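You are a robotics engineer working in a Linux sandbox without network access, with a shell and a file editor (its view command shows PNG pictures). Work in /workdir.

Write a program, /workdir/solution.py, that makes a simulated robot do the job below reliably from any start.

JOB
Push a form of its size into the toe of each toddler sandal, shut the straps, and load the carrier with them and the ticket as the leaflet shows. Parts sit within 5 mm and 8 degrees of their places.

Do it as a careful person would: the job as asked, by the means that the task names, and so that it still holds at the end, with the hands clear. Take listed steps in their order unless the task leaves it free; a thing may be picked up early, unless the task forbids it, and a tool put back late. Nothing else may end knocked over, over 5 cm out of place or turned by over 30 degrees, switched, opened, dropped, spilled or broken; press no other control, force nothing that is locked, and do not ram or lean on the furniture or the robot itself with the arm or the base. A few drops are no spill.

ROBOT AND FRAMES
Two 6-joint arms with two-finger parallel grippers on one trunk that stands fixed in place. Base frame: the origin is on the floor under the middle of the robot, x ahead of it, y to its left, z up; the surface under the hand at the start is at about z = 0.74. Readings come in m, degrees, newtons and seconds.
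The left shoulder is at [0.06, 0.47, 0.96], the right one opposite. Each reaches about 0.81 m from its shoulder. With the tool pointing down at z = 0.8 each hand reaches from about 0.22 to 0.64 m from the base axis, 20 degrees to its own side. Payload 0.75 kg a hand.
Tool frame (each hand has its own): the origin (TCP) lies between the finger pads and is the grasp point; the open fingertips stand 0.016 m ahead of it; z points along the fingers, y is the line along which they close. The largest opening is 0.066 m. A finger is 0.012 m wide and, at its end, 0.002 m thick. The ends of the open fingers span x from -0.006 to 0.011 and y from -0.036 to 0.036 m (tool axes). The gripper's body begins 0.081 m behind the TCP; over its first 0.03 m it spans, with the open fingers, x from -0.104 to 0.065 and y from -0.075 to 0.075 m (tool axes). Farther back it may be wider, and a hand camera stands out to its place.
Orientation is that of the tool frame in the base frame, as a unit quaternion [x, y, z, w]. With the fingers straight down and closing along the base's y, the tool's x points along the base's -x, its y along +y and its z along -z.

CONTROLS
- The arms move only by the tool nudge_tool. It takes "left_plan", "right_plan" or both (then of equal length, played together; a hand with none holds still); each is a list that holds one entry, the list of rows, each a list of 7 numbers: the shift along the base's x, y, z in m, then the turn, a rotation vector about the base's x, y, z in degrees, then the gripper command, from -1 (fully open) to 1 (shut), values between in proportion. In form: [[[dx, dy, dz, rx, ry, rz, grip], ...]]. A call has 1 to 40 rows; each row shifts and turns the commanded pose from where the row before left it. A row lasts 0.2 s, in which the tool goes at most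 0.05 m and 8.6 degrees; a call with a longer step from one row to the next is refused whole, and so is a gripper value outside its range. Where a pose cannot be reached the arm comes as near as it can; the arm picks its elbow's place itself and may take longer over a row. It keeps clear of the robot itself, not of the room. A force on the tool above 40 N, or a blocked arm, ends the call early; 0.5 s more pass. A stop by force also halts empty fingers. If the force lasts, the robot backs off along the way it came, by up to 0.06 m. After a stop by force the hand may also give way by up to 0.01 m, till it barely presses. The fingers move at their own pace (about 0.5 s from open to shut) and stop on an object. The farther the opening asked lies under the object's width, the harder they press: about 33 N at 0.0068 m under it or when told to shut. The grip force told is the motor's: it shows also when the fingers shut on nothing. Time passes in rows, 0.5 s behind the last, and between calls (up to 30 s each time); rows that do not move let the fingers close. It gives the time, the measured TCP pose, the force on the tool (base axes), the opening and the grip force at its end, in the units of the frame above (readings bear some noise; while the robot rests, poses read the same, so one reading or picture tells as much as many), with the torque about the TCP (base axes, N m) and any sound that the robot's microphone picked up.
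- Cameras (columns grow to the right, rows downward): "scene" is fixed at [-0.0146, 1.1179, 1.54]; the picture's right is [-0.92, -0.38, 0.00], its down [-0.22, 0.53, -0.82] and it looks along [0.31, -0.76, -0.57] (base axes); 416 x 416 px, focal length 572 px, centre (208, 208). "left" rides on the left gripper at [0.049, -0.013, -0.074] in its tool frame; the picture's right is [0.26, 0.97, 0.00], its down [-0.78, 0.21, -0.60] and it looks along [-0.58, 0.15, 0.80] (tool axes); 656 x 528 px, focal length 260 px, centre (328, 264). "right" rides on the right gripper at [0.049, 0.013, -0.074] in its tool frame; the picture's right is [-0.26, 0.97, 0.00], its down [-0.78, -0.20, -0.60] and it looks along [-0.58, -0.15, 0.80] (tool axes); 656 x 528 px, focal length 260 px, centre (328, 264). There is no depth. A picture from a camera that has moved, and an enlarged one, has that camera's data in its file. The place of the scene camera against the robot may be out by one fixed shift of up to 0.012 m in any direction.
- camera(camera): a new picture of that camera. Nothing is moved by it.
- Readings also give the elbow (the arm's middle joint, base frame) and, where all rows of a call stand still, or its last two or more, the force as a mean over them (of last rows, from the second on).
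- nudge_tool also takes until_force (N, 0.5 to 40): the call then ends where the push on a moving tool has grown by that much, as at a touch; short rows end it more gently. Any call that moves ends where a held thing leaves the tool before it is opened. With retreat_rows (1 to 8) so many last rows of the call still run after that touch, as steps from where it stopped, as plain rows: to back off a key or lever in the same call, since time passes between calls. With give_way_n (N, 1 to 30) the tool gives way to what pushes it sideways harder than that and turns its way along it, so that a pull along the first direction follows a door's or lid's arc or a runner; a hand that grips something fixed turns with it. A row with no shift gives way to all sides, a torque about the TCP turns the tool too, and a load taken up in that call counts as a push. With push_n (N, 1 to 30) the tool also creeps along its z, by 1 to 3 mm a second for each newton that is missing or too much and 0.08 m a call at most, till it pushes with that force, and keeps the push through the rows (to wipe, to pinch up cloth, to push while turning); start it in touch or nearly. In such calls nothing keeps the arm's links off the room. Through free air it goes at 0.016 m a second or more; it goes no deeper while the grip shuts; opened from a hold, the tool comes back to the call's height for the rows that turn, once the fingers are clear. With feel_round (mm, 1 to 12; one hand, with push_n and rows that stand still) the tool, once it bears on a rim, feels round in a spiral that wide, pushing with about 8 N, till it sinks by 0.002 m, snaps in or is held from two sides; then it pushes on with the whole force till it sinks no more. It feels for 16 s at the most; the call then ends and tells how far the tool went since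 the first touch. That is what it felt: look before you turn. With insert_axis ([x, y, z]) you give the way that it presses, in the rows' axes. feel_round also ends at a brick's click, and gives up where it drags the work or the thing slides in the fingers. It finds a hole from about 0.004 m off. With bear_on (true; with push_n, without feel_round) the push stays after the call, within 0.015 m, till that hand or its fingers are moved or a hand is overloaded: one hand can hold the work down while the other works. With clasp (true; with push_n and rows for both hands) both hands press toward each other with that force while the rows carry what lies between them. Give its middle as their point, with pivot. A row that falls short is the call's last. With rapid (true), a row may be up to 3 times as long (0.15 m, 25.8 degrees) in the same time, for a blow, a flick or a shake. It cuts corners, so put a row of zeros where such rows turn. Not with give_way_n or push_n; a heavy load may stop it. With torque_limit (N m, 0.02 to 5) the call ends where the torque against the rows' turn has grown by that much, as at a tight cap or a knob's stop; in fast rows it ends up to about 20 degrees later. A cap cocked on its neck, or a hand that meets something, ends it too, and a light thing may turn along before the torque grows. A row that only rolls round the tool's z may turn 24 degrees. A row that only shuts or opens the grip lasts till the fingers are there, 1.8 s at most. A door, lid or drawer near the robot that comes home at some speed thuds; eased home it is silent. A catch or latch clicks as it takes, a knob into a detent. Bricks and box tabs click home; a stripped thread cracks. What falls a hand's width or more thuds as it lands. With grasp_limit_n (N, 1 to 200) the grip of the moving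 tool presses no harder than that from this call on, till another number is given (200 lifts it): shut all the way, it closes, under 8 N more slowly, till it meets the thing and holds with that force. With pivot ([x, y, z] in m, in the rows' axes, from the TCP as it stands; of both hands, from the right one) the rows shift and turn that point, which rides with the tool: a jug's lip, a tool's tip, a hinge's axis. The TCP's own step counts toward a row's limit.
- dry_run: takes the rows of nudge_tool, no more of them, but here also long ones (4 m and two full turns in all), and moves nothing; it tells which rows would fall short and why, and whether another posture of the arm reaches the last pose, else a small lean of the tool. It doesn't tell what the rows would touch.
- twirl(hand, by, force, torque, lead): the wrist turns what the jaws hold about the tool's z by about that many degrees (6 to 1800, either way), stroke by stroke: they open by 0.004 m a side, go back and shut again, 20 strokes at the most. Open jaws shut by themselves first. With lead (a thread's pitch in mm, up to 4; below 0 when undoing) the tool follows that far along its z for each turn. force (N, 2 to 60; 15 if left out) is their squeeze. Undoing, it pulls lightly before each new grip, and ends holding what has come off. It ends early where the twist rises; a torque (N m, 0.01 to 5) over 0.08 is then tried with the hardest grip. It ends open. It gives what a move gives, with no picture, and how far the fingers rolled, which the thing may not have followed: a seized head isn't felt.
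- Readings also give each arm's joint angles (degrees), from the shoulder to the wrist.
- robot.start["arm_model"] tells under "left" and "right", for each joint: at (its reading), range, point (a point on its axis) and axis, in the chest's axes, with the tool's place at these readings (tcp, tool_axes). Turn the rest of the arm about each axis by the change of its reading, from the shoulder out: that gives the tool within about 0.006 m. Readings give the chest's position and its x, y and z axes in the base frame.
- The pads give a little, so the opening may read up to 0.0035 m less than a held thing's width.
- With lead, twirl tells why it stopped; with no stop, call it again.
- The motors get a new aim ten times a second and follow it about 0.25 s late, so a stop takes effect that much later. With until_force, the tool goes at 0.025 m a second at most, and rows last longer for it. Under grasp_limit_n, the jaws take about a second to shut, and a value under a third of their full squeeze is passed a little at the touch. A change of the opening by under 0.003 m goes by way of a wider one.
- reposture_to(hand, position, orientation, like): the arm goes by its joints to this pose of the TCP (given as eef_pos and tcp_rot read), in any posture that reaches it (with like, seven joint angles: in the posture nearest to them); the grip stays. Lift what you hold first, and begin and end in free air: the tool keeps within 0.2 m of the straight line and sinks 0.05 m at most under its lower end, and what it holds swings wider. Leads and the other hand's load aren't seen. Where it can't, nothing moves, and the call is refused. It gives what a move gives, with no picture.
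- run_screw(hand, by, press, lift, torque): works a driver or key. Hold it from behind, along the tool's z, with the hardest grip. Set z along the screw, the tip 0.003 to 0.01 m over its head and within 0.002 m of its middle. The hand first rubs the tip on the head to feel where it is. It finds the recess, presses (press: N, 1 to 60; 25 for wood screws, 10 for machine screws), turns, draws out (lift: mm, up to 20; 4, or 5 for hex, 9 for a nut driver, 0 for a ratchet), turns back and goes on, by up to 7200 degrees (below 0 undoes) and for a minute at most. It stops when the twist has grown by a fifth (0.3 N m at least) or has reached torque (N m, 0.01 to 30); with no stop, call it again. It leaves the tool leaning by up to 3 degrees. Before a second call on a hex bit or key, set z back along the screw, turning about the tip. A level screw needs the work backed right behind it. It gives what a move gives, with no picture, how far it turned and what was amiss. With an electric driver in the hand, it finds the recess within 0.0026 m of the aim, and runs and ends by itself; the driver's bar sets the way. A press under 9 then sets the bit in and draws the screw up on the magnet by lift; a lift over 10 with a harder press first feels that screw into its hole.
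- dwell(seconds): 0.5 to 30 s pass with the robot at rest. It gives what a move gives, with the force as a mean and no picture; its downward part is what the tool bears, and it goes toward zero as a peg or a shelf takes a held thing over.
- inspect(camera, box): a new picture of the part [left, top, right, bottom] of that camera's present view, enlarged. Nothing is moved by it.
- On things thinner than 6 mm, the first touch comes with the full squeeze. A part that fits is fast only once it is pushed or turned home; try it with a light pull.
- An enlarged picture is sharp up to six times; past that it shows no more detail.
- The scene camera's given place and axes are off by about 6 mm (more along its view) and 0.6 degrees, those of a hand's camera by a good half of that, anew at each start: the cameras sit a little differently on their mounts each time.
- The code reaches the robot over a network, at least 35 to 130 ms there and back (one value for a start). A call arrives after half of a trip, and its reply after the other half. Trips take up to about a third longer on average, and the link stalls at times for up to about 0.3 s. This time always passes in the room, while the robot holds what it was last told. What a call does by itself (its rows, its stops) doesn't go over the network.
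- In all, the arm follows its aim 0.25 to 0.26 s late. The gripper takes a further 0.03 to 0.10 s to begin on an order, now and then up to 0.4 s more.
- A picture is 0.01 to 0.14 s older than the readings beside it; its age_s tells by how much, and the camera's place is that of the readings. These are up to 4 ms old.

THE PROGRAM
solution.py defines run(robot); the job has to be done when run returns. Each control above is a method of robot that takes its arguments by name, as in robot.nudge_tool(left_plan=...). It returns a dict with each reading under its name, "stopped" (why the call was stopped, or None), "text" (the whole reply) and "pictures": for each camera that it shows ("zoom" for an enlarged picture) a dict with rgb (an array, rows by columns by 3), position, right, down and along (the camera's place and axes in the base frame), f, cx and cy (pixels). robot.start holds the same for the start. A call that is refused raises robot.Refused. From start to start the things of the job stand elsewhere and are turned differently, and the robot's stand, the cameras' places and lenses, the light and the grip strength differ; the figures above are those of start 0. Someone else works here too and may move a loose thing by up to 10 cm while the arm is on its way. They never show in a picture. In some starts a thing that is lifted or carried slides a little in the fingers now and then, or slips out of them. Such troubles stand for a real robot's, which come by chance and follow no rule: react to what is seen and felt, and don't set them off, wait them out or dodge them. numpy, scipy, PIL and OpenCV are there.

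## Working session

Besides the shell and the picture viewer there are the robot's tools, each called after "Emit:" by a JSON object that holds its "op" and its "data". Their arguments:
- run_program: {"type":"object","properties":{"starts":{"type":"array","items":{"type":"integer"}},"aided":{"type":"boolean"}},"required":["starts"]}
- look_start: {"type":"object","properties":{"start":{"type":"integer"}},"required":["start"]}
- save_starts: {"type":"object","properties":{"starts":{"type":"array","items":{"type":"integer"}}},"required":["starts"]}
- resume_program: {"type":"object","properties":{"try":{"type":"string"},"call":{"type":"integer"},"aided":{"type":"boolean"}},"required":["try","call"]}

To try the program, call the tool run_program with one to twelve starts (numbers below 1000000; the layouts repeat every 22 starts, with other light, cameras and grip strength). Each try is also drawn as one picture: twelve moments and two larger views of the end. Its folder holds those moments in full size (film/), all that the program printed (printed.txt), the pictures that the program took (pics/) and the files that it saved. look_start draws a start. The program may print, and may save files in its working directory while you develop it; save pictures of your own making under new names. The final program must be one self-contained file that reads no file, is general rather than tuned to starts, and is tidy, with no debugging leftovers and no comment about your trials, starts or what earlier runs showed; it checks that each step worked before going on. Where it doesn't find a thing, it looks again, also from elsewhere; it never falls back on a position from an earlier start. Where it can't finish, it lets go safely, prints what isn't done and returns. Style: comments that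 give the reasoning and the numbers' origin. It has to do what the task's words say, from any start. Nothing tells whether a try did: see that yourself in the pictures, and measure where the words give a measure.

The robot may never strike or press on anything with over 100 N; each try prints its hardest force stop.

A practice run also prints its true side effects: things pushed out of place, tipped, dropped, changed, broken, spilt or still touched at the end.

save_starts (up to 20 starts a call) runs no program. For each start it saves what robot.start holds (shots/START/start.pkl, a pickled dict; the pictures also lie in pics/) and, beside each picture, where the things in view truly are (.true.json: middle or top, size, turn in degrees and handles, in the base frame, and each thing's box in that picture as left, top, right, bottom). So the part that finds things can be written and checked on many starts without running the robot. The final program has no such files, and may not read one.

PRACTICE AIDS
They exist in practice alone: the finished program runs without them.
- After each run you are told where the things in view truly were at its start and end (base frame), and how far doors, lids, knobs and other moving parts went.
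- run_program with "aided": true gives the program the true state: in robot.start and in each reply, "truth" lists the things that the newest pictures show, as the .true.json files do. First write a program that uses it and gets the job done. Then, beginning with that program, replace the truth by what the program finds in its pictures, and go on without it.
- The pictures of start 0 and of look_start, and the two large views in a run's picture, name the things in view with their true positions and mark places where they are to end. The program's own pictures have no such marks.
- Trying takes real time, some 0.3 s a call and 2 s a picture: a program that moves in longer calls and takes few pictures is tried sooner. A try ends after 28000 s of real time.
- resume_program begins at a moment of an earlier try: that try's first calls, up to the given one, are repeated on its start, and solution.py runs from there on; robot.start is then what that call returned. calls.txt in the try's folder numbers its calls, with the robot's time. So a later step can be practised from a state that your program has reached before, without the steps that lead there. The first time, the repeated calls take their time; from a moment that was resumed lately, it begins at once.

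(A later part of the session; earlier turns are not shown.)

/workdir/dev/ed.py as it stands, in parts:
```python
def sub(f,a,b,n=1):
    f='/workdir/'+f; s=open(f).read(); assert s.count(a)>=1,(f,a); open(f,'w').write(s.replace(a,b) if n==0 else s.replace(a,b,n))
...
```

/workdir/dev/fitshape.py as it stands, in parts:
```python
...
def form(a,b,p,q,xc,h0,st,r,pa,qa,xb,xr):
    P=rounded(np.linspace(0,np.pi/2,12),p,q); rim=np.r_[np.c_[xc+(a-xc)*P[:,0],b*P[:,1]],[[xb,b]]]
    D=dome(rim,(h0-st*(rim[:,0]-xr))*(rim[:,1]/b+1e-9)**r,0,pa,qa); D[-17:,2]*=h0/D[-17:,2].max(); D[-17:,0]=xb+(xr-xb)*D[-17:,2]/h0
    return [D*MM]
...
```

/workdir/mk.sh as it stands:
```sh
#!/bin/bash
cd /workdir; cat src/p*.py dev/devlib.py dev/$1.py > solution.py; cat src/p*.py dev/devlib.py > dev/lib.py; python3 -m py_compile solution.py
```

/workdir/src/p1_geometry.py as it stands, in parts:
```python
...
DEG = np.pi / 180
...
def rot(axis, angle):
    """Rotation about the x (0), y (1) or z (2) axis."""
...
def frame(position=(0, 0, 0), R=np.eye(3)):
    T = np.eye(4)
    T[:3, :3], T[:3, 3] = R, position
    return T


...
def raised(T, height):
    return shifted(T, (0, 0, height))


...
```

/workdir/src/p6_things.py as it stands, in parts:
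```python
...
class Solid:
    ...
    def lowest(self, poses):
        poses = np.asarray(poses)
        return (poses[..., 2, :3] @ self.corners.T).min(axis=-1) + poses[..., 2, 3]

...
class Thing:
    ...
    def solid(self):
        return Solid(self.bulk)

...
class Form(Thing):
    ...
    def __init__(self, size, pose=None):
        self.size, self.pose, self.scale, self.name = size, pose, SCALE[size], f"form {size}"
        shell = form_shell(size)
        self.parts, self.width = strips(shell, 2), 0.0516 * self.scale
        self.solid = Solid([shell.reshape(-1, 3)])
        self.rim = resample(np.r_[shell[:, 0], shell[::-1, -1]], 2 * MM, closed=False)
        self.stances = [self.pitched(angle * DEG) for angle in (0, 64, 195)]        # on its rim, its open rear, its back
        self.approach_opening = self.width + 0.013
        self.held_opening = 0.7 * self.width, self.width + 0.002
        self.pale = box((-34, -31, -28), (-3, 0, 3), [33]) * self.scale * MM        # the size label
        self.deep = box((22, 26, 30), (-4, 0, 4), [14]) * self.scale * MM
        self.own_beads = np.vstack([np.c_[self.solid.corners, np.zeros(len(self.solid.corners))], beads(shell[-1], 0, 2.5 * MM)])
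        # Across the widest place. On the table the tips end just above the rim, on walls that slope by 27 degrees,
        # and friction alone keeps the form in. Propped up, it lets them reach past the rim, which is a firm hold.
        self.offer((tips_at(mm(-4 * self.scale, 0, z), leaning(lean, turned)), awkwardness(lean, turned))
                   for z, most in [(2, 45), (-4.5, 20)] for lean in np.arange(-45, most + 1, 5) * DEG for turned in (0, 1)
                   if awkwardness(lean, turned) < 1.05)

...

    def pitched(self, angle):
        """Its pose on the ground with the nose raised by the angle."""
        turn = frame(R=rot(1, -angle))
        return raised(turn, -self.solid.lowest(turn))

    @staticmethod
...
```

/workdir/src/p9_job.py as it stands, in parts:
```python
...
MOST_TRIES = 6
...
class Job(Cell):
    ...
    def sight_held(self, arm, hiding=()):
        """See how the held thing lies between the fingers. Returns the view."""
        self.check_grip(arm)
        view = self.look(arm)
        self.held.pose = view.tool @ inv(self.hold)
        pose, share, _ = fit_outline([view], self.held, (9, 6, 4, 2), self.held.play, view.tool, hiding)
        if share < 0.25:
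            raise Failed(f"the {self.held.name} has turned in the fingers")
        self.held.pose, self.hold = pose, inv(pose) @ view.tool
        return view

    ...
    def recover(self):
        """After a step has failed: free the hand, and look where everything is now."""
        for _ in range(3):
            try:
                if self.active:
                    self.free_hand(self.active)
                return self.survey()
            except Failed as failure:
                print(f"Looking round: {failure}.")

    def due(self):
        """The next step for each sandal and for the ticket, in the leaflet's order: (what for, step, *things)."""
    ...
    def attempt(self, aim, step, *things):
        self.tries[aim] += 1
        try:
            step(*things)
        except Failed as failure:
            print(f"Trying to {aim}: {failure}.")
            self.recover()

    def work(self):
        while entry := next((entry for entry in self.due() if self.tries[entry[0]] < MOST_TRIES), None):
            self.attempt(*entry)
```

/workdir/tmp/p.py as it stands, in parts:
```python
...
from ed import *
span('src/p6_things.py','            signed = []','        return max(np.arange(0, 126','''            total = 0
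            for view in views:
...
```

```bash
cd /workdir; cat src/p2_arm.py; sed -n 95,152p src/p5_fit.py
```

```text
# ---------------------------------------------------------------- the arms

# Link sizes, worked out from robot.start["arm_model"]; the upper arm is cranked.
UPPER_ARM, CRANK, FOREARM, HAND = 0.30585, 11.23 * DEG, 0.3, 0.1997
JOINTS = [0, 1, 3, 4, 5, 6]         # the third of the seven readings is a dummy
# Working range of the joints: some degrees inside their stops, and away from the straight
# elbow and the straight wrist, where small steps of the tool need large ones of the joints.
JOINT_LOW = np.array([-120, -60, 22, -150, 10, -168]) * DEG
JOINT_HIGH = np.array([120, 68, 145, 150, 120, 168]) * DEG
# Expected size of the errors that calibration solves for, in the order of Arm.errors:
# joint zeros, camera shift and turn on its mount, shift and tilt of the arm's foot.
ERROR_SIZES = np.r_[np.array([1.5, 1.5, 1.5, 4, 2, 2]) * DEG, [4 * MM] * 3, [0.4 * DEG] * 3,
                    [5 * MM] * 3, [0.4 * DEG] * 2]
# The joints are soft: they sag under the arm's weight (per N m) and stick inside a band
# (at no load, and per N m). Measured by stepping each joint to and fro in free air.
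SAG = np.array([0, 0.17, 0.095, 0.65, 0.35, 0]) * DEG
STICK = np.array([0.2, 0.6, 0.57, 0.1, 0.22, 0.28]) * DEG
STICK_PER_LOAD = np.array([0, 0.085, 0, 0, 0, 0]) * DEG
SCATTER = np.repeat([0.8 * MM, 0.2 * DEG], 3)       # of the tool's pose, when all that is made up for
ROW_SHIFT, ROW_TURN = 0.049, 8.4 * DEG      # just inside what one row may do
FULL_OPENING = 0.066


class Arm:
    """One arm: calibrated kinematics, and moves that make up for sag and friction.

    Poses are true tool poses in the table's frame; joint angles are as the motors read them.
    """

    def __init__(self, robot, name):
        self.robot, self.name, self.reply = robot, name, robot.start
        self.side = 1 if name == "left" else -1
        model = robot.start["arm_model"][name]
        self.shoulder = np.add(robot.start["chest position"], model["point"][1])
        self.errors = np.zeros(len(ERROR_SIZES))
        self.joints = np.array(model["at"])[JOINTS] * DEG
        self.mount = inv(self.ideal_pose(self.joints)) @ stated_camera_pose(robot.start["pictures"][name])
        self.wanted = self.joints.copy()
        self.command = self.ideal_pose(self.joints - SAG * self.weight_torques(self.joints))
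        self.slack = np.zeros(6)            # the side of its friction band that each joint is on, -1 to 1
        self.stick = STICK.copy()
        # Covariance of the errors of the two things that are learnt on the way: command and stick.
        self.doubt = np.diag(np.r_[5 * SCATTER, [0.1 * DEG] * 6] ** 2)
        self.grip = -1.0
        self.clicks = 0                     # heard during this arm's moves
        self.whites = []                    # the table's colour in this hand's pictures

    # -- kinematics

    def links(self, q):
        """Elbow, wrist and the orientations of shoulder, forearm, wrist and tool."""
        s = -self.side
        turret = rot(2, s * q[0])
        elbow = self.shoulder + UPPER_ARM * turret @ rot(1, q[1] + CRANK)[:, 2]
        forearm = turret @ rot(1, q[1] + q[2]) @ rot(2, s * q[3])
        tool = forearm @ rot(1, q[4]) @ rot(2, s * q[5])
        return elbow, elbow + FOREARM * forearm[:, 2], turret, forearm, tool

    def ideal_pose(self, q):
        _, wrist, _, _, tool = self.links(q)
        return frame(wrist + HAND * tool[:, 2], tool)

    def ideal_joints(self, T):
        """Inverse of ideal_pose with the elbow up, for a pose or an array of them; NaN when out of reach."""
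        s = -self.side
        x, y, z = np.moveaxis(T[..., :3, 3] - HAND * T[..., :3, 2] - self.shoulder, -1, 0)
        cosine = (x * x + y * y + z * z - UPPER_ARM ** 2 - FOREARM ** 2) / (2 * UPPER_ARM * FOREARM)
        bend, azimuth = np.arccos(np.where(np.abs(cosine) <= 1, cosine, np.nan)), np.arctan2(y, x)
        upper = np.arctan2(np.hypot(x, y), z) - np.arctan2(FOREARM * np.sin(bend), UPPER_ARM + FOREARM * cosine)
        ca, sa, cp, sp = np.cos(azimuth), np.sin(azimuth), np.cos(upper + bend), np.sin(upper + bend)
        forearm = np.array([[ca * cp, sa * cp, -sp], [-sa, ca, 0 * ca], [ca * sp, sa * sp, cp]])
        M = np.einsum("ij...,...jk->ik...", forearm, T[..., :3, :3])
        return np.stack([s * azimuth, upper - CRANK, bend + CRANK, s * np.arctan2(M[1, 2], M[0, 2]),
                         np.arccos(np.clip(M[2, 2], -1, 1)), s * np.arctan2(M[2, 1], -M[2, 0])], axis=-1)

    def foot(self, errors):
        tilt = exp_rot([errors[15], errors[16], 0])
        return frame(self.shoulder + errors[12:15] - tilt @ self.shoulder, tilt)

    def tool_pose(self, q, errors=None):
        errors = self.errors if errors is None else errors
        return self.foot(errors) @ self.ideal_pose(q + errors[:6])

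    def camera_mount(self, errors=None):
        errors = self.errors if errors is None else errors
        return frame(self.mount[:3, 3] + errors[6:9], exp_rot(errors[9:12]) @ self.mount[:3, :3])

    def camera_pose(self, q, errors=None):
        return self.tool_pose(q, errors) @ self.camera_mount(errors)

    def solve(self, poses):
        """Joint readings that put the tool at the poses."""
        return self.ideal_joints(inv(self.foot(self.errors)) @ poses) - self.errors[:6]

    def margin(self, poses):
        """How far the joints are inside their working range at the poses; negative outside it."""
        q = self.solve(poses)
        return np.nan_to_num(np.minimum(q - JOINT_LOW, JOINT_HIGH - q).min(axis=-1), nan=-1.0)

    def weight_torques(self, q):
        """Gravity's torque on each joint, from rough link masses (the scale is absorbed in SAG)."""
        elbow, wrist, turret, forearm, tool = self.links(q)
        hand = (0.9, wrist + tool @ (-0.01, 0, 0.09))
        lower = (0.75, elbow + 0.6 * (wrist - elbow))
        upper = (0.8, self.shoulder + 0.7 * (elbow - self.shoulder))

        def about(axis, point, *loads):
            lever = sum(mass * (centre - point) for mass, centre in loads)
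            return 9.81 * (axis[1] * lever[0] - axis[0] * lever[1])

        return np.array([0, about(turret[:, 1], self.shoulder, upper, lower, hand),
                         about(turret[:, 1], elbow, lower, hand), about(-self.side * forearm[:, 2], wrist, hand),
                         about(forearm[:, 1], wrist, hand), 0])

    # -- readings

    @property
    def pose(self):
        return self.tool_pose(self.joints)

    @property
    def goal(self):
        """Where the last move was meant to end."""
        return self.tool_pose(self.wanted)

    @property
    def opening(self):
        return self.reply[self.name + "_opening"]

    def take_reading(self, reply):
        self.reply = reply
        self.clicks += any("heard" in line and "click" in line for line in reply["text"].splitlines())
        coarse = np.array(reply[self.name + "_joint angles"])[JOINTS] * DEG
        # The position is told more finely than the joint angles, so the angles are worked back from it.
        q = self.ideal_joints(frame(reply[self.name + "_eef_pos"], self.ideal_pose(coarse)[:3, :3]))
        self.joints = q if np.abs(q - coarse).max() < 1 * DEG else coarse

    # -- moves

    def send(self, commands, **options):
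        """Play commanded poses, one a row, split where a row would be too long."""
        rows, last = [], self.command
        for T in commands:
            shift, turn = T[:3, 3] - last[:3, 3], log_rot(T[:3, :3] @ last[:3, :3].T)
            parts = int(max(np.linalg.norm(shift) / ROW_SHIFT, np.linalg.norm(turn) / ROW_TURN)) + 1
            rows += [[*(shift / parts).tolist(), *(turn / parts / DEG).tolist(), self.grip]] * parts
            last = T
        self.command = last
        for first in range(0, len(rows), 40):
            try:
                reply = self.robot.nudge_tool(**{self.name + "_plan": [rows[first:first + 40]]}, **options)
            except self.robot.Refused as refusal:
                reply = dict(self.reply, stopped=str(refusal), text="")
            self.take_reading(reply)
            if reply["stopped"]:
                self.rebase()
                raise Failed(f"the {self.name} arm was stopped: {reply['stopped']}")

    def rebase(self):
        """After a stop the robot holds about the pose that it reads; the next free move tells how nearly."""
        self.command = self.ideal_pose(self.joints)
        self.wanted, self.slack = self.joints.copy(), np.zeros(6)
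        self.doubt[:6, :6] += np.diag((15 * SCATTER) ** 2)

    def lead(self, q):
        """The joint command that brings the joints to q: ahead by the sag and by the friction band."""
        load = self.weight_torques(q)
        return q - SAG * load + self.slack * (self.stick + STICK_PER_LOAD * np.abs(load))

    def follow(self, path, free=True, band=1.0):
        """Run through joint angles, one set a row. In free air the lag that is left over is learnt."""
        commands, last = [], self.joints
        for q in path:
            self.slack = np.clip(self.slack + (q - last) / (0.04 * DEG), -band, band)
            commands.append(self.ideal_pose(self.lead(q)))
            last = q
        self.wanted = last
        self.send(commands + commands[-1:])
        if free:
            self.learn()

    def learn(self):
        """One step of a Kalman filter on the tool's miss, which errors of command and stick add up to."""
        wanted = self.ideal_pose(self.wanted)
        per_joint = [difference(self.ideal_pose(self.wanted + 1e-4 * step), wanted) / 1e-4 for step in np.eye(6)]
        slopes = np.c_[np.eye(6), -np.transpose(per_joint) * self.slack]
        self.doubt[:6, :6] += np.diag((0.5 * SCATTER) ** 2)
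        spread = slopes @ self.doubt @ slopes.T + np.diag(SCATTER ** 2)
        miss = difference(self.ideal_pose(self.joints), wanted)
        # A miss of over three standard deviations is likelier a touch, so it counts the less the larger it is.
        spread *= max(miss @ np.linalg.solve(spread, miss) / 9, 1)
        gain = self.doubt @ slopes.T @ np.linalg.inv(spread)
        x = gain @ miss
        self.command = frame(self.command[:3, 3] + x[:3], exp_rot(x[3:6]) @ self.command[:3, :3])
        self.stick += x[6:]
        self.doubt -= gain @ slopes @ self.doubt

    def settle(self, tolerance):
        """Close in on the goal until the tool is within the tolerance; its height counts half."""
        misses = []
        for _ in range(7):
            miss = difference(self.pose, self.goal)
            if np.linalg.norm(miss * (1, 1, 0.5, 0.05, 0.05, 0.1)) < tolerance:
                break
            # In free air a miss stays under 8 mm and does not last. Any other is a touch: pushing on would lean on something.
            misses.append(miss[:3])
            if np.linalg.norm(miss[:3]) > 0.012 or len(misses) > 2 and min(misses[-3:] @ unit(miss[:3])) > 0.0045:
                raise Failed(f"something is in the way of the {self.name} hand")
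            self.follow([self.wanted], band=0.75)       # a joint that is led across its whole band overshoots

    def straight_path(self, last, poses, step):
        rows = []
        for T in poses:
            distance, angle = gap(last, T)
            count = int(max(distance / step, angle / min(8 * step, 7 * DEG))) + 1
            rows += [between(last, T, (k + 1) / count) for k in range(count)]
            last = T
        if self.margin(rows).min() < -2 * DEG:
            raise Failed(f"the {self.name} arm cannot reach along its way")
        return list(self.solve(rows))

    def move(self, *poses, step=0.02, tolerance=None, free=True):
        """Straight lines through the poses, `step` metres a row."""
        self.follow(self.straight_path(self.goal, poses, step), free)
        if tolerance:
            self.settle(tolerance)

    def joint_path(self, start, end, step=0.035):
        """Joint angles blended from start to end, easing in and out."""
        swing = np.abs(end - start)
        count = int(max(swing @ (0.6, 0.6, 0.4, 0.15, 0.2, 0) / step, np.linalg.norm(swing[2:]) / (6.5 * DEG))) + 3
        speeds = np.minimum(np.minimum(np.arange(count), np.arange(count)[::-1]) + 1, 3)
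        return [start + share * (end - start) for share in np.cumsum(speeds) / speeds.sum()]

    def swing(self, T):
        """By the joints to T; only for poses high above the table."""
        if self.margin(T) < 0:
            raise Failed(f"the {self.name} arm cannot reach its lookout")
        self.follow(self.joint_path(self.wanted, self.solve(T)))

    def set_opening(self, opening, **options):
        self.grip = float(np.clip(1 - 2 * opening / FULL_OPENING, -1, 1))
        self.send([self.command] * 3, **options)
            weights = 0.1 / (noise ** 2 + (0.15 * reach * MM) ** 2) / (1 + (misfit / (noise + 0.15 * reach * MM)) ** 2)
            slopes = np.c_[planes, np.cross(turned, planes)]
            x = x - np.linalg.solve(slopes.T * weights @ slopes + np.diag(freedom ** -2.0),
                                    slopes.T @ (weights * misfit) + x / freedom ** 2)
    share = np.sum(np.abs(misfit) < 2.5 * noise) / visible
    return about @ small_motion(x) @ inv(about) @ pose, share, visible * 2 * MM


def pinkness(colours):
    return (colours[..., 0] - colours[..., 1]) / (brightness(colours) + 0.1)


def is_pink(colours):
    return (pinkness(colours) > 0.08) & (colours[..., 2] > colours[..., 1])


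def is_yellow(colours):
    return (blueness(colours) < -0.08) & (colours[..., 1] - colours[..., 2] > 0.6 * (colours[..., 0] - colours[..., 1]))


def is_orange(colours):
    return (pinkness(colours) > 0.16) & (colours[..., 2] - colours[..., 1] < 0.1 * (colours[..., 0] - colours[..., 1])) & ~is_yellow(colours)


def is_pale(colours):
    return colours.min(axis=-1) > 0.5


def is_deep(colours):
    return colours.min(axis=-1) < 0.5


def is_black(colours, most=0.36):
    return (brightness(colours) < most) & (np.ptp(colours, axis=-1) < 0.075)


def is_glossy_black(colours):
    return is_black(colours, 0.6)


def is_not_black(colours):
    return ~is_black(colours, 0.4)


def is_grey(colours):
    return (brightness(colours) > 0.25) & (np.abs(blueness(colours)) < 0.12) & (np.abs(pinkness(colours)) < 0.08)


def is_not_orange(colours):
    return ~is_orange(colours)


def is_ground(colours):
    """Table or plate, also in shadow."""
    return (brightness(colours) > 0.1) & (pinkness(colours) < 0.06) & (blueness(colours) > -0.06)


SANDAL_COLOUR = {24: is_pink, 21: is_yellow}
```

```bash
cd /workdir; cat dev/ed.py; python3 - <<'E'
import sys; sys.path.insert(0,'dev')
from ed import *
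sub('src/p6_things.py','''        self.stances = [self.pitched(angle * DEG) for angle in (0, 64, 195)]        # on its rim, its open rear, its back
''','')
sub('src/p6_things.py','''    def pitched(self, angle):
        """Its pose on the ground with the nose raised by the angle."""
        turn = frame(R=rot(1, -angle))
        return raised(turn, -self.solid.lowest(turn))
''','''    def allow_for_falls(self):
        """It stands on its rim, but after a fall it may also rest on its open rear or on its back."""
        turns = [frame(R=rot(1, -angle * DEG)) for angle in (0, 64, 195)]
        self.stances = [raised(turn, -self.solid.lowest(turn)) for turn in turns]
''')
sub('src/p9_job.py','''        for _ in range(3):
            try:
                if self.active:''','''        for form in self.forms:
            form.allow_for_falls()
        for _ in range(3):
            try:
                if self.active:''')
sub('src/p9_job.py','if share < 0.25:','if share < 0.12:')
sub('src/p9_job.py','''        while entry := next((entry for entry in self.due() if self.tries[entry[0]] < MOST_TRIES), None):
            self.attempt(*entry)''','''        """The steps build on each other, so the work ends at the first that cannot be done."""
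        while (entry := next(self.due(), None)) and self.tries[entry[0]] < MOST_TRIES:
            self.attempt(*entry)''')
E
./mk.sh e12
```

```text
def sub(f,a,b,n=1):
    f='/workdir/'+f; s=open(f).read(); assert s.count(a)>=1,(f,a); open(f,'w').write(s.replace(a,b) if n==0 else s.replace(a,b,n))
def span(f,a,b,new):
    f='/workdir/'+f; s=open(f).read(); i=s.index(a); j=s.index(b,i+1) if b else len(s); open(f,'w').write(s[:i]+new+s[j:])
```

Emit:
{"op": "run_program", "data": {"starts": [17,3,5,12,20,15,1,45,57,10], "aided": true}}

```text
start 17: the program ran to its end; ended at 1391 s after 436 calls; force stops 0; side effects: none; picture: runs/049_start17/film.png
truly, at the start (base frame, m): sandal carrier middle [0.599, -0.161, 0.754], turned -90.0 degrees; pink left toddler sandal middle [0.371, -0.422, 0.77], turned -63.0 degrees; large toe form middle [0.39, 0.063, 0.757], turned 147.0 degrees; pink right toddler sandal middle [0.624, 0.173, 0.77], turned 50.0 degrees; large toe form middle [0.434, -0.217, 0.757], turned 20.0 degrees; yellow left toddler sandal middle [0.576, -0.504, 0.767], turned 19.0 degrees; small toe form middle [0.342, -0.066, 0.756], turned -4.0 degrees; yellow right toddler sandal middle [0.431, 0.215, 0.767], turned -14.0 degrees; small toe form middle [0.339, -0.286, 0.756], turned -75.0 degrees; lot ticket middle [0.699, -0.472, 0.785], turned -70.0 degrees; pink left toddler sandal strap middle [0.413, -0.472, 0.797], turned to 95.1 degrees (shut 0.0, open 125.0); yellow right toddler sandal strap middle [0.379, 0.242, 0.79], turned to 95.1 degrees (shut 0.0, open 125.0); pink right toddler sandal strap middle [0.572, 0.134, 0.796], turned to 95.1 degrees (shut 0.0, open 125.0); yellow left toddler sandal strap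 middle [0.626, -0.472, 0.791], turned to 95.1 degrees (shut 0.0, open 125.0); ticket stand middle [0.699, -0.472, 0.752], turned -70.0 degrees
truly, at the end (base frame, m): sandal carrier middle [0.59, -0.112, 0.754], turned -90.0 degrees; pink left toddler sandal middle [0.571, 0.046, 0.778], turned -88.0 degrees; large toe form middle [0.616, 0.048, 0.779], turned -88.0 degrees; pink right toddler sandal middle [0.571, -0.067, 0.778], turned -90.0 degrees; large toe form middle [0.618, -0.069, 0.779], turned -86.0 degrees; yellow left toddler sandal middle [0.564, -0.171, 0.775], turned -90.0 degrees; small toe form middle [0.342, -0.066, 0.756], turned -4.0 degrees; yellow right toddler sandal middle [0.431, 0.215, 0.767], turned -14.0 degrees; small toe form middle [0.338, -0.282, 0.756], turned -75.0 degrees; lot ticket middle [0.699, -0.472, 0.785], turned -70.0 degrees; yellow right toddler sandal strap middle [0.379, 0.242, 0.79], turned to 95.1 degrees (shut 0.0, open 125.0)
truly, parts that move: pink left toddler sandal strap turns from 0 (shut) to 125 (open) degrees: 95.1 at the start, -0 to 101.2 on the way, -0 at the end; yellow right toddler sandal strap turns from 0 (shut) to 125 (open) degrees: 95.1 at the start, 95.1 to 95.1 on the way, 95.1 at the end; pink right toddler sandal strap turns from 0 (shut) to 125 (open) degrees: 95.1 at the start, -0 to 96.8 on the way, -0 at the end; yellow left toddler sandal strap turns from 0 (shut) to 125 (open) degrees: 95.1 at the start, 95.1 to 95.8 on the way, 95.8 at the end
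330 Trying to put a form into the sandal 21 L: the right arm was stopped: stopped in row 4 (right hand): the held thing left the tool; the commanded pose is now the measured one.
360 Trying to put a form into the sandal 21 L: the right arm was stopped: stopped in row 4 (right hand): the held thing left the tool; the commanded pose is now the measured one.
388 Trying to put a form into the sandal 21 L: the right arm was stopped: stopped in row 4 (right hand): the held thing left the tool; the commanded pose is now the measured one.
416 Trying to put a form into the sandal 21 L: the right arm was stopped: stopped in row 4 (right hand): the held thing left the tool; the commanded pose is now the measured one.
left ['put a form into the sandal 21 L', 'seat the sandal 21 R', 'put the ticket into its holder', 'push the carrier back'] {'put a form into the sandal 21 L': 4}
calls 436 pics 81 cpu 210

start 3: the program ran to its end; ended at 1580 s after 447 calls; force stops 0; side effects: none; picture: runs/049_start3/film.png
truly, at the start (base frame, m): sandal carrier middle [0.525, 0.01, 0.754], turned 93.0 degrees; pink left toddler sandal middle [0.432, -0.472, 0.77], turned -176.0 degrees; large toe form middle [0.308, 0.138, 0.757], turned -2.0 degrees; pink right toddler sandal middle [0.573, 0.38, 0.77], turned 162.0 degrees; large toe form middle [0.338, -0.156, 0.757], turned 137.0 degrees; yellow left toddler sandal middle [0.579, -0.378, 0.767], turned 0.0 degrees; small toe form middle [0.346, 0.009, 0.756], turned -51.0 degrees; yellow right toddler sandal middle [0.352, 0.333, 0.767], turned -102.0 degrees; small toe form middle [0.42, -0.294, 0.756], turned 173.0 degrees; lot ticket middle [0.667, -0.333, 0.785], turned -85.0 degrees; yellow right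 toddler sandal strap middle [0.377, 0.385, 0.79], turned to 95.1 degrees (shut 0.0, open 125.0); pink left toddler sandal strap middle [0.37, -0.491, 0.797], turned to 95.1 degrees (shut 0.0, open 125.0); yellow left toddler sandal strap middle [0.636, -0.364, 0.791], turned to 95.0 degrees (shut 0.0, open 125.0); pink right toddler sandal strap middle [0.629, 0.345, 0.796], turned to 95.1 degrees (shut 0.0, open 125.0)
truly, at the end (base frame, m): sandal carrier middle [0.521, -0.039, 0.754], turned 93.0 degrees; pink left toddler sandal middle [0.548, -0.197, 0.778], turned 93.0 degrees; large toe form middle [0.394, -0.047, 0.764], turned -88.0 degrees; pink right toddler sandal middle [0.541, -0.086, 0.778], turned 92.0 degrees; large toe form middle [0.5, -0.197, 0.779], turned 86.0 degrees; yellow left toddler sandal middle [0.579, -0.378, 0.767], turned 0.0 degrees; small toe form middle [0.346, 0.009, 0.756], turned -51.0 degrees; yellow right toddler sandal middle [0.352, 0.333, 0.767], turned -102.0 degrees; small toe form middle [0.42, -0.294, 0.756], turned 173.0 degrees; lot ticket middle [0.667, -0.333, 0.785], turned -85.0 degrees; yellow right toddler sandal strap middle [0.377, 0.385, 0.79], turned to 95.1 degrees (shut 0.0, open 125.0)
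truly, parts that move: yellow right toddler sandal strap turns from 0 (shut) to 125 (open) degrees: 95.1 at the start, 95.1 to 95.1 on the way, 95.1 at the end; pink left toddler sandal strap turns from 0 (shut) to 125 (open) degrees: 95.1 at the start, -0 to 96.6 on the way, -0 at the end; yellow left toddler sandal strap turns from 0 (shut) to 125 (open) degrees: 95 at the start, 95 to 95 on the way, 95 at the end; pink right toddler sandal strap turns from 0 (shut) to 125 (open) degrees: 95.1 at the start, 79.3 to 95.8 on the way, 94.4 at the end
232 Trying to put a form into the sandal 24 R: something is in the way of the right hand.
289 Trying to put a form into the sandal 24 R: something is in the way of the right hand.
344 Trying to put a form into the sandal 24 R: something is in the way of the right hand.
403 Trying to put a form into the sandal 24 R: something is in the way of the right hand.
left ['put a form into the sandal 24 R', 'seat the sandal 21 L', 'seat the sandal 21 R', 'put the ticket into its holder', 'push the carrier back'] {'put a form into the sandal 24 R': 4}
calls 447 pics 99 cpu 259

start 5: the program ran to its end; ended at 1587 s after 413 calls; force stops 0; side effects: none; picture: runs/049_start5/film.png
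truly, at the start (base frame, m): sandal carrier middle [0.584, 0.02, 0.754], turned -97.0 degrees; pink left toddler sandal middle [0.416, -0.379, 0.77], turned 7.0 degrees; large toe form middle [0.318, 0.185, 0.757], turned -48.0 degrees; pink right toddler sandal middle [0.635, 0.368, 0.77], turned 139.0 degrees; large toe form middle [0.386, -0.069, 0.757], turned 34.0 degrees; yellow left toddler sandal middle [0.661, -0.445, 0.767], turned -115.0 degrees; small toe form middle [0.365, 0.062, 0.756], turned 133.0 degrees; yellow right toddler sandal middle [0.441, 0.355, 0.767], turned -136.0 degrees; small toe form middle [0.368, -0.215, 0.756], turned -143.0 degrees; lot ticket middle [0.575, -0.313, 0.785], turned -121.0 degrees; pink left toddler sandal strap middle [0.477, -0.356, 0.797], turned to 95.1 degrees (shut 0.0, open 125.0); ticket stand middle [0.575, -0.313, 0.752], turned -121.0 degrees; yellow right toddler sandal strap middle [0.492, 0.384, 0.79], turned to 95.1 degrees (shut 0.0, open 125.0); pink right toddler sandal strap middle [0.673, 0.315, 0.796], turned to 95.1 degrees (shut 0.0, open 125.0)
truly, at the end (base frame, m): sandal carrier middle [0.594, 0.067, 0.754], turned -97.0 degrees; pink left toddler sandal middle [0.596, 0.225, 0.778], turned -96.0 degrees; large toe form middle [0.318, 0.185, 0.757], turned -48.0 degrees; pink right toddler sandal middle [0.582, 0.115, 0.778], turned -96.0 degrees; large toe form middle [0.643, 0.219, 0.779], turned -96.0 degrees; yellow left toddler sandal middle [0.661, -0.445, 0.767], turned -115.0 degrees; small toe form middle [0.365, 0.062, 0.756], turned 133.0 degrees; yellow right toddler sandal middle [0.441, 0.355, 0.767], turned -136.0 degrees; small toe form middle [0.368, -0.215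, 0.756], turned -143.0 degrees; lot ticket middle [0.575, -0.313, 0.785], turned -121.0 degrees; yellow right toddler sandal strap middle [0.492, 0.384, 0.79], turned to 95.1 degrees (shut 0.0, open 125.0)
truly, parts that move: pink left toddler sandal strap turns from 0 (shut) to 125 (open) degrees: 95.1 at the start, -0 to 101.1 on the way, -0 at the end; yellow right toddler sandal strap turns from 0 (shut) to 125 (open) degrees: 95.1 at the start, 95.1 to 95.1 on the way, 95.1 at the end; pink right toddler sandal strap turns from 0 (shut) to 125 (open) degrees: 95.1 at the start, 93 to 95.8 on the way, 93.2 at the end; yellow left toddler sandal strap turns from 0 (shut) to 125 (open) degrees: 95.1 at the start, 95.1 to 95.1 on the way, 95.1 at the end
119 Trying to put a form into the sandal 24 L: the form 24 is not where it was.
275 Trying to put a form into the sandal 24 R: the form 24 is not where it was.
309 Trying to put a form into the sandal 24 R: the form 24 is not where it was.
344 Trying to put a form into the sandal 24 R: the form 24 is not where it was.
379 Trying to put a form into the sandal 24 R: the form 24 is not where it was.
left ['put a form into the sandal 24 R', 'seat the sandal 21 L', 'seat the sandal 21 R', 'put the ticket into its holder', 'push the carrier back'] {'put a form into the sandal 24 L': 2, 'put a form into the sandal 24 R': 4}
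calls 413 pics 111 cpu 295

start 12: the program ran to its end; ended at 1954 s after 641 calls; force stops 0; side effects: none; picture: runs/049_start12/film.png
truly, at the start (base frame, m): sandal carrier middle [0.564, 0.116, 0.754], turned -83.0 degrees; pink left toddler sandal middle [0.461, -0.386, 0.77], turned -11.0 degrees; large toe form middle [0.361, 0.292, 0.757], turned -51.0 degrees; pink right toddler sandal middle [0.609, 0.451, 0.77], turned 150.0 degrees; large toe form middle [0.563, -0.168, 0.757], turned -103.0 degrees; yellow left toddler sandal middle [0.602, -0.329, 0.767], turned 5.0 degrees; small toe form middle [0.372, 0.031, 0.756], turned -164.0 degrees; yellow right toddler sandal middle [0.387, 0.469, 0.767], turned 2.0 degrees; small toe form middle [0.425, -0.183, 0.756], turned -6.0 degrees; lot ticket middle [0.727, -0.188, 0.785], turned -122.0 degrees; pink left toddler sandal strap middle [0.526, -0.383, 0.797], turned to 95.1 degrees (shut 0.0, open 125.0); yellow right toddler sandal strap middle [0.33, 0.481, 0.79], turned to 95.1 degrees (shut 0.0, open 125.0); yellow left toddler sandal strap middle [0.657, -0.31, 0.791], turned to 95.1 degrees (shut 0.0, open 125.0)
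truly, at the end (base frame, m): sandal carrier middle [0.576, 0.045, 0.754], turned -83.0 degrees; pink left toddler sandal middle [0.537, 0.201, 0.778], turned -82.0 degrees; large toe form middle [0.583, 0.206, 0.779], turned -85.0 degrees; pink right toddler sandal middle [0.553, 0.087, 0.778], turned -82.0 degrees; large toe form middle [0.599, 0.095, 0.779], turned -80.0 degrees; yellow left toddler sandal middle [0.558, -0.014, 0.775], turned -83.0 degrees; small toe form middle [0.6, -0.012, 0.775], turned -73.0 degrees; yellow right toddler sandal middle [0.572, -0.114, 0.775], turned -83.0 degrees; lot ticket middle [0.741, -0.188, 0.785], turned 176.0 degrees
truly, parts that move: pink left toddler sandal strap turns from 0 (shut) to 125 (open) degrees: 95.1 at the start, -0 to 96.6 on the way, -0 at the end; yellow right toddler sandal strap turns from 0 (shut) to 125 (open) degrees: 95.1 at the start, -0 to 97.3 on the way, -0 at the end; yellow left toddler sandal strap turns from 0 (shut) to 125 (open) degrees: 95.1 at the start, -0 to 96.8 on the way, -0 at the end; pink right toddler sandal strap turns from 0 (shut) to 125 (open) degrees: 95.1 at the start, -0 to 97.9 on the way, -0 at the end
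103 Trying to put a form into the sandal 24 L: the left arm was stopped: stopped in row 18 (left hand): the held thing left the tool; the commanded pose is now the measured one.
387 Trying to seat the sandal 21 R: the sandal 21 R is not where it was.
548 Trying to put the ticket into its holder: no hand can bring the ticket to its holder.
582 Trying to put the ticket into its holder: the ticket is not between the fingers.
604 Trying to put the ticket into its holder: no hand can bring the ticket to its holder.
625 Trying to put the ticket into its holder: no hand can bring the ticket to its holder.
left ['put the ticket into its holder', 'push the carrier back'] {'put a form into the sandal 24 L': 2, 'seat the sandal 21 R': 2, 'put the ticket into its holder': 4}
calls 641 pics 126 cpu 171

start 20: the program ran to its end; ended at 1792 s after 563 calls; force stops 0; side effects: none; picture: runs/049_start20/film.png
truly, at the start (base frame, m): sandal carrier middle [0.462, 0.02, 0.754], turned 91.0 degrees; pink left toddler sandal middle [0.307, -0.331, 0.77], turned -13.0 degrees; large toe form middle [0.281, 0.313, 0.757], turned 17.0 degrees; pink right toddler sandal middle [0.445, 0.305, 0.77], turned -103.0 degrees; large toe form middle [0.283, 0.04, 0.757], turned 103.0 degrees; yellow left toddler sandal middle [0.571, -0.292, 0.767], turned -171.0 degrees; small toe form middle [0.286, 0.152, 0.756], turned 144.0 degrees; yellow right toddler sandal middle [0.364, 0.457, 0.767], turned 87.0 degrees; small toe form middle [0.274, -0.098, 0.756], turned 16.0 degrees; lot ticket middle [0.685, -0.209, 0.785], turned -102.0 degrees; yellow right toddler sandal strap middle [0.347, 0.401, 0.79], turned to 95.1 degrees (shut 0.0, open 125.0);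 pink right toddler sandal strap middle [0.474, 0.364, 0.796], turned to 95.1 degrees (shut 0.0, open 125.0); pink left toddler sandal strap middle [0.373, -0.331, 0.797], turned to 95.1 degrees (shut 0.0, open 125.0); yellow left toddler sandal strap middle [0.517, -0.314, 0.791], turned to 95.1 degrees (shut 0.0, open 125.0); ticket stand middle [0.685, -0.209, 0.752], turned -102.0 degrees
truly, at the end (base frame, m): sandal carrier middle [0.337, 0.076, 0.754], turned 110.0 degrees; pink left toddler sandal middle [0.411, -0.067, 0.778], turned 111.0 degrees; large toe form middle [0.328, 0.022, 0.779], turned 112.0 degrees; pink right toddler sandal middle [0.37, 0.04, 0.778], turned 111.0 degrees; large toe form middle [0.367, -0.081, 0.779], turned 107.0 degrees; yellow left toddler sandal middle [0.341, 0.138, 0.775], turned 108.0 degrees; small toe form middle [0.301, 0.125, 0.775], turned 107.0 degrees; yellow right toddler sandal middle [0.364, 0.457, 0.767], turned 87.0 degrees; small toe form middle [0.343, 0.139, 0.783], turned 109.0 degrees; lot ticket middle [0.685, -0.209, 0.785], turned -102.0 degrees; yellow right toddler sandal strap middle [0.347, 0.401, 0.79], turned to 95.1 degrees (shut 0.0, open 125.0); yellow left toddler sandal strap middle [0.309, 0.191, 0.796], turned to 101.5 degrees (shut 0.0, open 125.0)
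truly, parts that move: yellow right toddler sandal strap turns from 0 (shut) to 125 (open) degrees: 95.1 at the start, 95.1 to 95.1 on the way, 95.1 at the end; pink right toddler sandal strap turns from 0 (shut) to 125 (open) degrees: 95.1 at the start, -0 to 96.8 on the way, -0 at the end; pink left toddler sandal strap turns from 0 (shut) to 125 (open) degrees: 95.1 at the start, -0 to 101.7 on the way, -0 at the end; yellow left toddler sandal strap turns from 0 (shut) to 125 (open) degrees: 95.1 at the start, 95.1 to 101.5 on the way, 101.5 at the end
375 Trying to push the form home in the sandal 21 L: the form 21 is not to be seen in the sandal 21 L.
546 Trying to push the form home in the sandal 21 L: the sandal 21 L is not where it was.
left ['push the form home in the sandal 21 L', 'seat the sandal 21 R', 'put the ticket into its holder', 'push the carrier back'] {'put a form into the sandal 21 L': 2, 'push the form home in the sandal 21 L': 4}
calls 563 pics 103 cpu 380

start 15: the program ran to its end; ended at 1550 s after 536 calls; force stops 0; side effects: none; picture: runs/049_start15/film.png
truly, at the start (base frame, m): sandal carrier middle [0.511, -0.07, 0.754], turned -90.0 degrees; pink left toddler sandal middle [0.342, -0.389, 0.77], turned 180.0 degrees; large toe form middle [0.351, 0.081, 0.757], turned -173.0 degrees; pink right toddler sandal middle [0.533, 0.277, 0.77], turned -56.0 degrees; large toe form middle [0.316, -0.094, 0.757], turned -162.0 degrees; yellow left toddler sandal middle [0.531, -0.382, 0.767], turned -159.0 degrees; small toe form middle [0.332, 0.183, 0.756], turned 57.0 degrees; yellow right toddler sandal middle [0.339, 0.338, 0.767], turned 1.0 degrees; small toe form middle [0.309, -0.188, 0.756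], turned -76.0 degrees; lot ticket middle [0.674, -0.365, 0.785], turned -100.0 degrees; yellow right toddler sandal strap middle [0.282, 0.351, 0.79], turned to 95.1 degrees (shut 0.0, open 125.0); pink left toddler sandal strap middle [0.279, -0.404, 0.797], turned to 95.1 degrees (shut 0.0, open 125.0); pink right toddler sandal strap middle [0.51, 0.338, 0.796], turned to 95.1 degrees (shut 0.0, open 125.0); yellow left toddler sandal strap middle [0.483, -0.416, 0.791], turned to 95.1 degrees (shut 0.0, open 125.0)
truly, at the end (base frame, m): sandal carrier middle [0.519, -0.051, 0.754], turned -89.0 degrees; pink left toddler sandal middle [0.498, 0.105, 0.778], turned -88.0 degrees; large toe form middle [0.547, -0.004, 0.779], turned -88.0 degrees; pink right toddler sandal middle [0.5, -0.007, 0.778], turned -88.0 degrees; large toe form middle [0.545, 0.104, 0.779], turned -88.0 degrees; yellow left toddler sandal middle [0.495, -0.108, 0.775], turned -89.0 degrees; small toe form middle [0.539, -0.21, 0.775], turned -90.0 degrees; yellow right toddler sandal middle [0.497, -0.211, 0.775], turned -90.0 degrees; lot ticket middle [0.611, -0.159, 0.79], turned -89.0 degrees; yellow right toddler sandal strap middle [0.511, -0.212, 0.79], turned to -0.0 degrees (shut 0.0, open 125.0)
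truly, parts that move: yellow right toddler sandal strap turns from 0 (shut) to 125 (open) degrees: 95.1 at the start, -0 to 96.2 on the way, -0 at the end; pink left toddler sandal strap turns from 0 (shut) to 125 (open) degrees: 95.1 at the start, -0 to 96.9 on the way, -0 at the end; pink right toddler sandal strap turns from 0 (shut) to 125 (open) degrees: 95.1 at the start, -0 to 95.4 on the way, -0 at the end; yellow left toddler sandal strap turns from 0 (shut) to 125 (open) degrees: 95.1 at the start, -0 to 125 on the way, -0 at the end
left [] {'seat the sandal 21 L': 2}
calls 536 pics 88 cpu 309

start 1: the program ran to its end; ended at 1870 s after 622 calls; force stops 0; side effects: none; picture: runs/049_start1/film.png
truly, at the start (base frame, m): sandal carrier middle [0.585, 0.023, 0.754], turned -87.0 degrees; pink left toddler sandal middle [0.402, -0.355, 0.77], turned 178.0 degrees; large toe form middle [0.403, 0.188, 0.757], turned -93.0 degrees; pink right toddler sandal middle [0.556, 0.408, 0.77], turned 1.0 degrees; large toe form middle [0.385, -0.057, 0.757], turned 81.0 degrees; yellow left toddler sandal middle [0.63, -0.315, 0.767], turned -8.0 degrees; small toe form middle [0.345, 0.065, 0.756], turned -115.0 degrees; yellow right toddler sandal middle [0.363, 0.376, 0.767], turned -111.0 degrees; small toe form middle [0.4, -0.165, 0.756], turned 86.0 degrees; lot ticket middle [0.737, -0.292, 0.785], turned -85.0 degrees; pink left toddler sandal strap middle [0.338, -0.368, 0.797], turned to 95.1 degrees (shut 0.0, open 125.0); yellow right toddler sandal strap middle [0.396, 0.424, 0.79], turned to 95.1 degrees (shut 0.0, open 125.0); pink right toddler sandal strap middle [0.493, 0.422, 0.796], turned to 95.1 degrees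 (shut 0.0, open 125.0)
truly, at the end (base frame, m): sandal carrier middle [0.583, 0.005, 0.754], turned -90.0 degrees; pink left toddler sandal middle [0.566, 0.163, 0.778], turned -90.0 degrees; large toe form middle [0.611, 0.057, 0.779], turned -91.0 degrees; pink right toddler sandal middle [0.565, 0.054, 0.778], turned -91.0 degrees; large toe form middle [0.613, 0.161, 0.779], turned -90.0 degrees; yellow left toddler sandal middle [0.555, -0.05, 0.775], turned -90.0 degrees; small toe form middle [0.598, -0.15, 0.775], turned -89.0 degrees; yellow right toddler sandal middle [0.557, -0.153, 0.775], turned -90.0 degrees; small toe form middle [0.597, -0.05, 0.775], turned -92.0 degrees; lot ticket middle [0.672, -0.103, 0.79], turned -90.0 degrees
truly, parts that move: pink left toddler sandal strap turns from 0 (shut) to 125 (open) degrees: 95.1 at the start, -0 to 96.4 on the way, -0 at the end; yellow right toddler sandal strap turns from 0 (shut) to 125 (open) degrees: 95.1 at the start, -0 to 95.8 on the way, -0 at the end; pink right toddler sandal strap turns from 0 (shut) to 125 (open) degrees: 95.1 at the start, -0 to 96.7 on the way, -0 at the end; yellow left toddler sandal strap turns from 0 (shut) to 125 (open) degrees: 95 at the start, -0 to 99.8 on the way, -0 at the end
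559 Trying to put the ticket into its holder: the ticket is not to be seen.
left [] {'seat the sandal 21 L': 2, 'put the ticket into its holder': 2}
calls 622 pics 104 cpu 173

start 45: the program ran to its end; ended at 2404 s after 742 calls; force stops 0; side effects: none; picture: runs/049_start45/film.png
truly, at the start (base frame, m): sandal carrier middle [0.585, 0.023, 0.754], turned -87.0 degrees; pink left toddler sandal middle [0.402, -0.355, 0.77], turned 178.0 degrees; large toe form middle [0.403, 0.188, 0.757], turned -93.0 degrees; pink right toddler sandal middle [0.556, 0.408, 0.77], turned 1.0 degrees; large toe form middle [0.385, -0.057, 0.757], turned 81.0 degrees; yellow left toddler sandal middle [0.63, -0.315, 0.767], turned -8.0 degrees; small toe form middle [0.345, 0.065, 0.756], turned -115.0 degrees; yellow right toddler sandal middle [0.363, 0.376, 0.767], turned -111.0 degrees; small toe form middle [0.4, -0.165, 0.756], turned 86.0 degrees; lot ticket middle [0.737, -0.292, 0.785], turned -85.0 degrees; pink left toddler sandal strap middle [0.338, -0.368, 0.797], turned to 95.1 degrees (shut 0.0, open 125.0); yellow right toddler sandal strap middle [0.396, 0.424, 0.79], turned to 95.1 degrees (shut 0.0, open 125.0); pink right toddler sandal strap middle [0.493, 0.422, 0.796], turned to 95.1 degrees (shut 0.0, open 125.0); yellow left toddler sandal strap middle [0.688, -0.31, 0.791], turned to 95.0 degrees (shut 0.0, open 125.0)
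truly, at the end (base frame, m): sandal carrier middle [0.59, -0.01, 0.754], turned -88.0 degrees; pink left toddler sandal middle [0.568, 0.146, 0.778], turned -88.0 degrees; large toe form middle [0.618, 0.035, 0.779], turned -87.0 degrees; pink right toddler sandal middle [0.572, 0.034, 0.778], turned -89.0 degrees; large toe form middle [0.614, 0.145, 0.779], turned -89.0 degrees; yellow left toddler sandal middle [0.566, -0.067, 0.775], turned -90.0 degrees; yellow right toddler sandal middle [0.57, -0.169, 0.775], turned -88.0 degrees; small toe form middle [0.608, -0.066, 0.775], turned -91.0 degrees; lot ticket middle [0.683, -0.115, 0.79], turned -88.0 degrees; pink left toddler sandal strap middle [0.583, 0.149, 0.795], turned to -0.0 degrees (shut 0.0, open 125.0)
truly, parts that move: pink left toddler sandal strap turns from 0 (shut) to 125 (open) degrees: 95.1 at the start, -0 to 96.3 on the way, -0 at the end; yellow right toddler sandal strap turns from 0 (shut) to 125 (open) degrees: 95.1 at the start, -0 to 96.7 on the way, -0 at the end; pink right toddler sandal strap turns from 0 (shut) to 125 (open) degrees: 95.1 at the start, -0 to 95.4 on the way, -0 at the end; yellow left toddler sandal strap turns from 0 (shut) to 125 (open) degrees: 95 at the start, -0 to 99 on the way, -0 at the end
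203 Trying to put a form into the sandal 24 R: the sandal 24 R is not where it was.
252 Trying to put a form into the sandal 24 R: something is in the way of the right hand.
664 Trying to put the ticket into its holder: the ticket is not where it was.
695 Trying to put the ticket into its holder: the ticket is not to be seen.
710 Looking round: the carrier is not where it was.
726 Looking round: the carrier is not where it was.
742 Looking round: the carrier is not where it was.
FAILED RuntimeError('too many failures')
calls 742 pics 139 cpu 228

start 57: the program ran to its end; ended at 2093 s after 636 calls; force stops 0; side effects: none; picture: runs/049_start57/film.png
truly, at the start (base frame, m): sandal carrier middle [0.52, 0.017, 0.754], turned -88.0 degrees; pink left toddler sandal middle [0.368, -0.416, 0.77], turned -124.0 degrees; large toe form middle [0.321, 0.242, 0.757], turned -51.0 degrees; pink right toddler sandal middle [0.548, 0.344, 0.77], turned 140.0 degrees; large toe form middle [0.315, 0.006, 0.757], turned -35.0 degrees; yellow left toddler sandal middle [0.554, -0.373, 0.767], turned -173.0 degrees; small toe form middle [0.326, 0.124, 0.756], turned -54.0 degrees; yellow right toddler sandal middle [0.368, 0.413, 0.767], turned -31.0 degrees; small toe form middle [0.353, -0.142, 0.756], turned -83.0 degrees; lot ticket middle [0.731, -0.297, 0.785], turned -53.0 degrees; pink right toddler sandal strap middle [0.587, 0.291, 0.796], turned to 95.1 degrees (shut 0.0, open 125.0); yellow right toddler sandal strap middle [0.327, 0.454, 0.79], turned to 95.1 degrees (shut 0.0, open 125.0)
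truly, at the end (base frame, m): sandal carrier middle [0.628, 0.082, 0.754], turned -85.0 degrees; pink left toddler sandal middle [0.596, 0.237, 0.778], turned -85.0 degrees; large toe form middle [0.651, 0.132, 0.779], turned -82.0 degrees; pink right toddler sandal middle [0.605, 0.127, 0.778], turned -84.0 degrees; yellow left toddler sandal middle [0.607, 0.022, 0.775], turned -82.0 degrees; small toe form middle [0.649, 0.025, 0.775], turned -79.0 degrees; yellow right toddler sandal middle [0.368, 0.413, 0.767], turned -31.0 degrees; small toe form middle [0.604, 0.017, 0.783], turned -81.0 degrees; lot ticket middle [0.731, -0.297, 0.785], turned -53.0 degrees; yellow right toddler sandal strap middle [0.327, 0.454, 0.79], turned to 95.1 degrees (shut 0.0, open 125.0)
truly, parts that move: pink right toddler sandal strap turns from 0 (shut) to 125 (open) degrees: 95.1 at the start, -0 to 96.9 on the way, -0 at the end; yellow right toddler sandal strap turns from 0 (shut) to 125 (open) degrees: 95.1 at the start, 95.1 to 95.1 on the way, 95.1 at the end; pink left toddler sandal strap turns from 0 (shut) to 125 (open) degrees: 95.1 at the start, -0 to 98.4 on the way, -0 at the end; yellow left toddler sandal strap turns from 0 (shut) to 125 (open) degrees: 95.1 at the start, 95.1 to 99.7 on the way, 99.7 at the end
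79 Trying to seat the sandal 24 L: the sandal 24 L is not between the fingers.
277 Trying to put a form into the sandal 24 R: the left arm was stopped: stopped in row 34 (left hand): the held thing left the tool; the commanded pose is now the measured one.
469 Trying to push the form home in the sandal 21 L: the form 21 is not to be seen in the sandal 21 L.
left ['push the form home in the sandal 21 L', 'seat the sandal 21 R', 'put the ticket into its holder', 'push the carrier back'] {'seat the sandal 24 L': 2, 'put a form into the sandal 24 R': 2, 'put a form into the sandal 21 L': 2, 'push the form home in the sandal 21 L': 4}
calls 636 pics 123 cpu 322

start 10: the program ran to its end; ended at 2222 s after 700 calls; force stops 0; side effects: none; picture: runs/049_start10/film.png
truly, at the start (base frame, m): sandal carrier middle [0.511, 0.13, 0.754], turned -90.0 degrees; pink left toddler sandal middle [0.38, -0.233, 0.77], turned -31.0 degrees; large toe form middle [0.345, 0.327, 0.757], turned 169.0 degrees; pink right toddler sandal middle [0.538, 0.462, 0.77], turned 79.0 degrees; large toe form middle [0.308, 0.059, 0.757], turned 0.0 degrees; yellow left toddler sandal middle [0.526, -0.249, 0.767], turned 6.0 degrees; small toe form middle [0.326, 0.166, 0.756], turned -53.0 degrees; yellow right toddler sandal middle [0.324, 0.512, 0.767], turned -121.0 degrees; small toe form middle [0.289, -0.05, 0.756], turned 23.0 degrees; lot ticket middle [0.649, -0.228, 0.785], turned -109.0 degrees; pink right toddler sandal strap middle [0.511, 0.403, 0.796], turned to 95.1 degrees (shut 0.0, open 125.0); yellow right toddler sandal strap middle [0.365, 0.554, 0.79], turned to 95.1 degrees (shut 0.0, open 125.0); pink left toddler sandal strap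 middle [0.442, -0.252, 0.797], turned to 95.1 degrees (shut 0.0, open 125.0); yellow left toddler sandal strap middle [0.581, -0.229, 0.791], turned to 95.1 degrees (shut 0.0, open 125.0)
truly, at the end (base frame, m): sandal carrier middle [0.514, 0.129, 0.754], turned -90.0 degrees; pink left toddler sandal middle [0.497, 0.286, 0.778], turned -89.0 degrees; large toe form middle [0.544, 0.176, 0.779], turned -87.0 degrees; pink right toddler sandal middle [0.497, 0.174, 0.778], turned -89.0 degrees; large toe form middle [0.544, 0.285, 0.779], turned -89.0 degrees; yellow left toddler sandal middle [0.489, 0.073, 0.775], turned -92.0 degrees; small toe form middle [0.53, -0.028, 0.775], turned -87.0 degrees; yellow right toddler sandal middle [0.488, -0.03, 0.775], turned -90.0 degrees; small toe form middle [0.532, 0.068, 0.775], turned -89.0 degrees; lot ticket middle [0.604, 0.021, 0.79], turned -91.0 degrees; pink left toddler sandal strap middle [0.512, 0.289, 0.795], turned to -0.0 degrees (shut 0.0, open 125.0)
truly, parts that move: pink right toddler sandal strap turns from 0 (shut) to 125 (open) degrees: 95.1 at the start, -0 to 95.8 on the way, -0 at the end; yellow right toddler sandal strap turns from 0 (shut) to 125 (open) degrees: 95.1 at the start, -0 to 97.1 on the way, -0 at the end; pink left toddler sandal strap turns from 0 (shut) to 125 (open) degrees: 95.1 at the start, -0 to 97.7 on the way, -0 at the end; yellow left toddler sandal strap turns from 0 (shut) to 125 (open) degrees: 95.1 at the start, -0 to 96.4 on the way, -0 at the end
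116 Trying to put a form into the sandal 24 L: the left arm was stopped: stopped in row 14 (left hand): the held thing left the tool; the commanded pose is now the measured one.
249 Trying to put a form into the sandal 24 R: the form 24 is not between the fingers.
295 Trying to put a form into the sandal 24 R: the left arm was stopped: stopped in row 22 (left hand): the held thing left the tool; the commanded pose is now the measured one.
left [] {'put a form into the sandal 24 L': 2, 'put a form into the sandal 24 R': 3, 'seat the sandal 21 R': 2}
calls 700 pics 135 cpu 309
```

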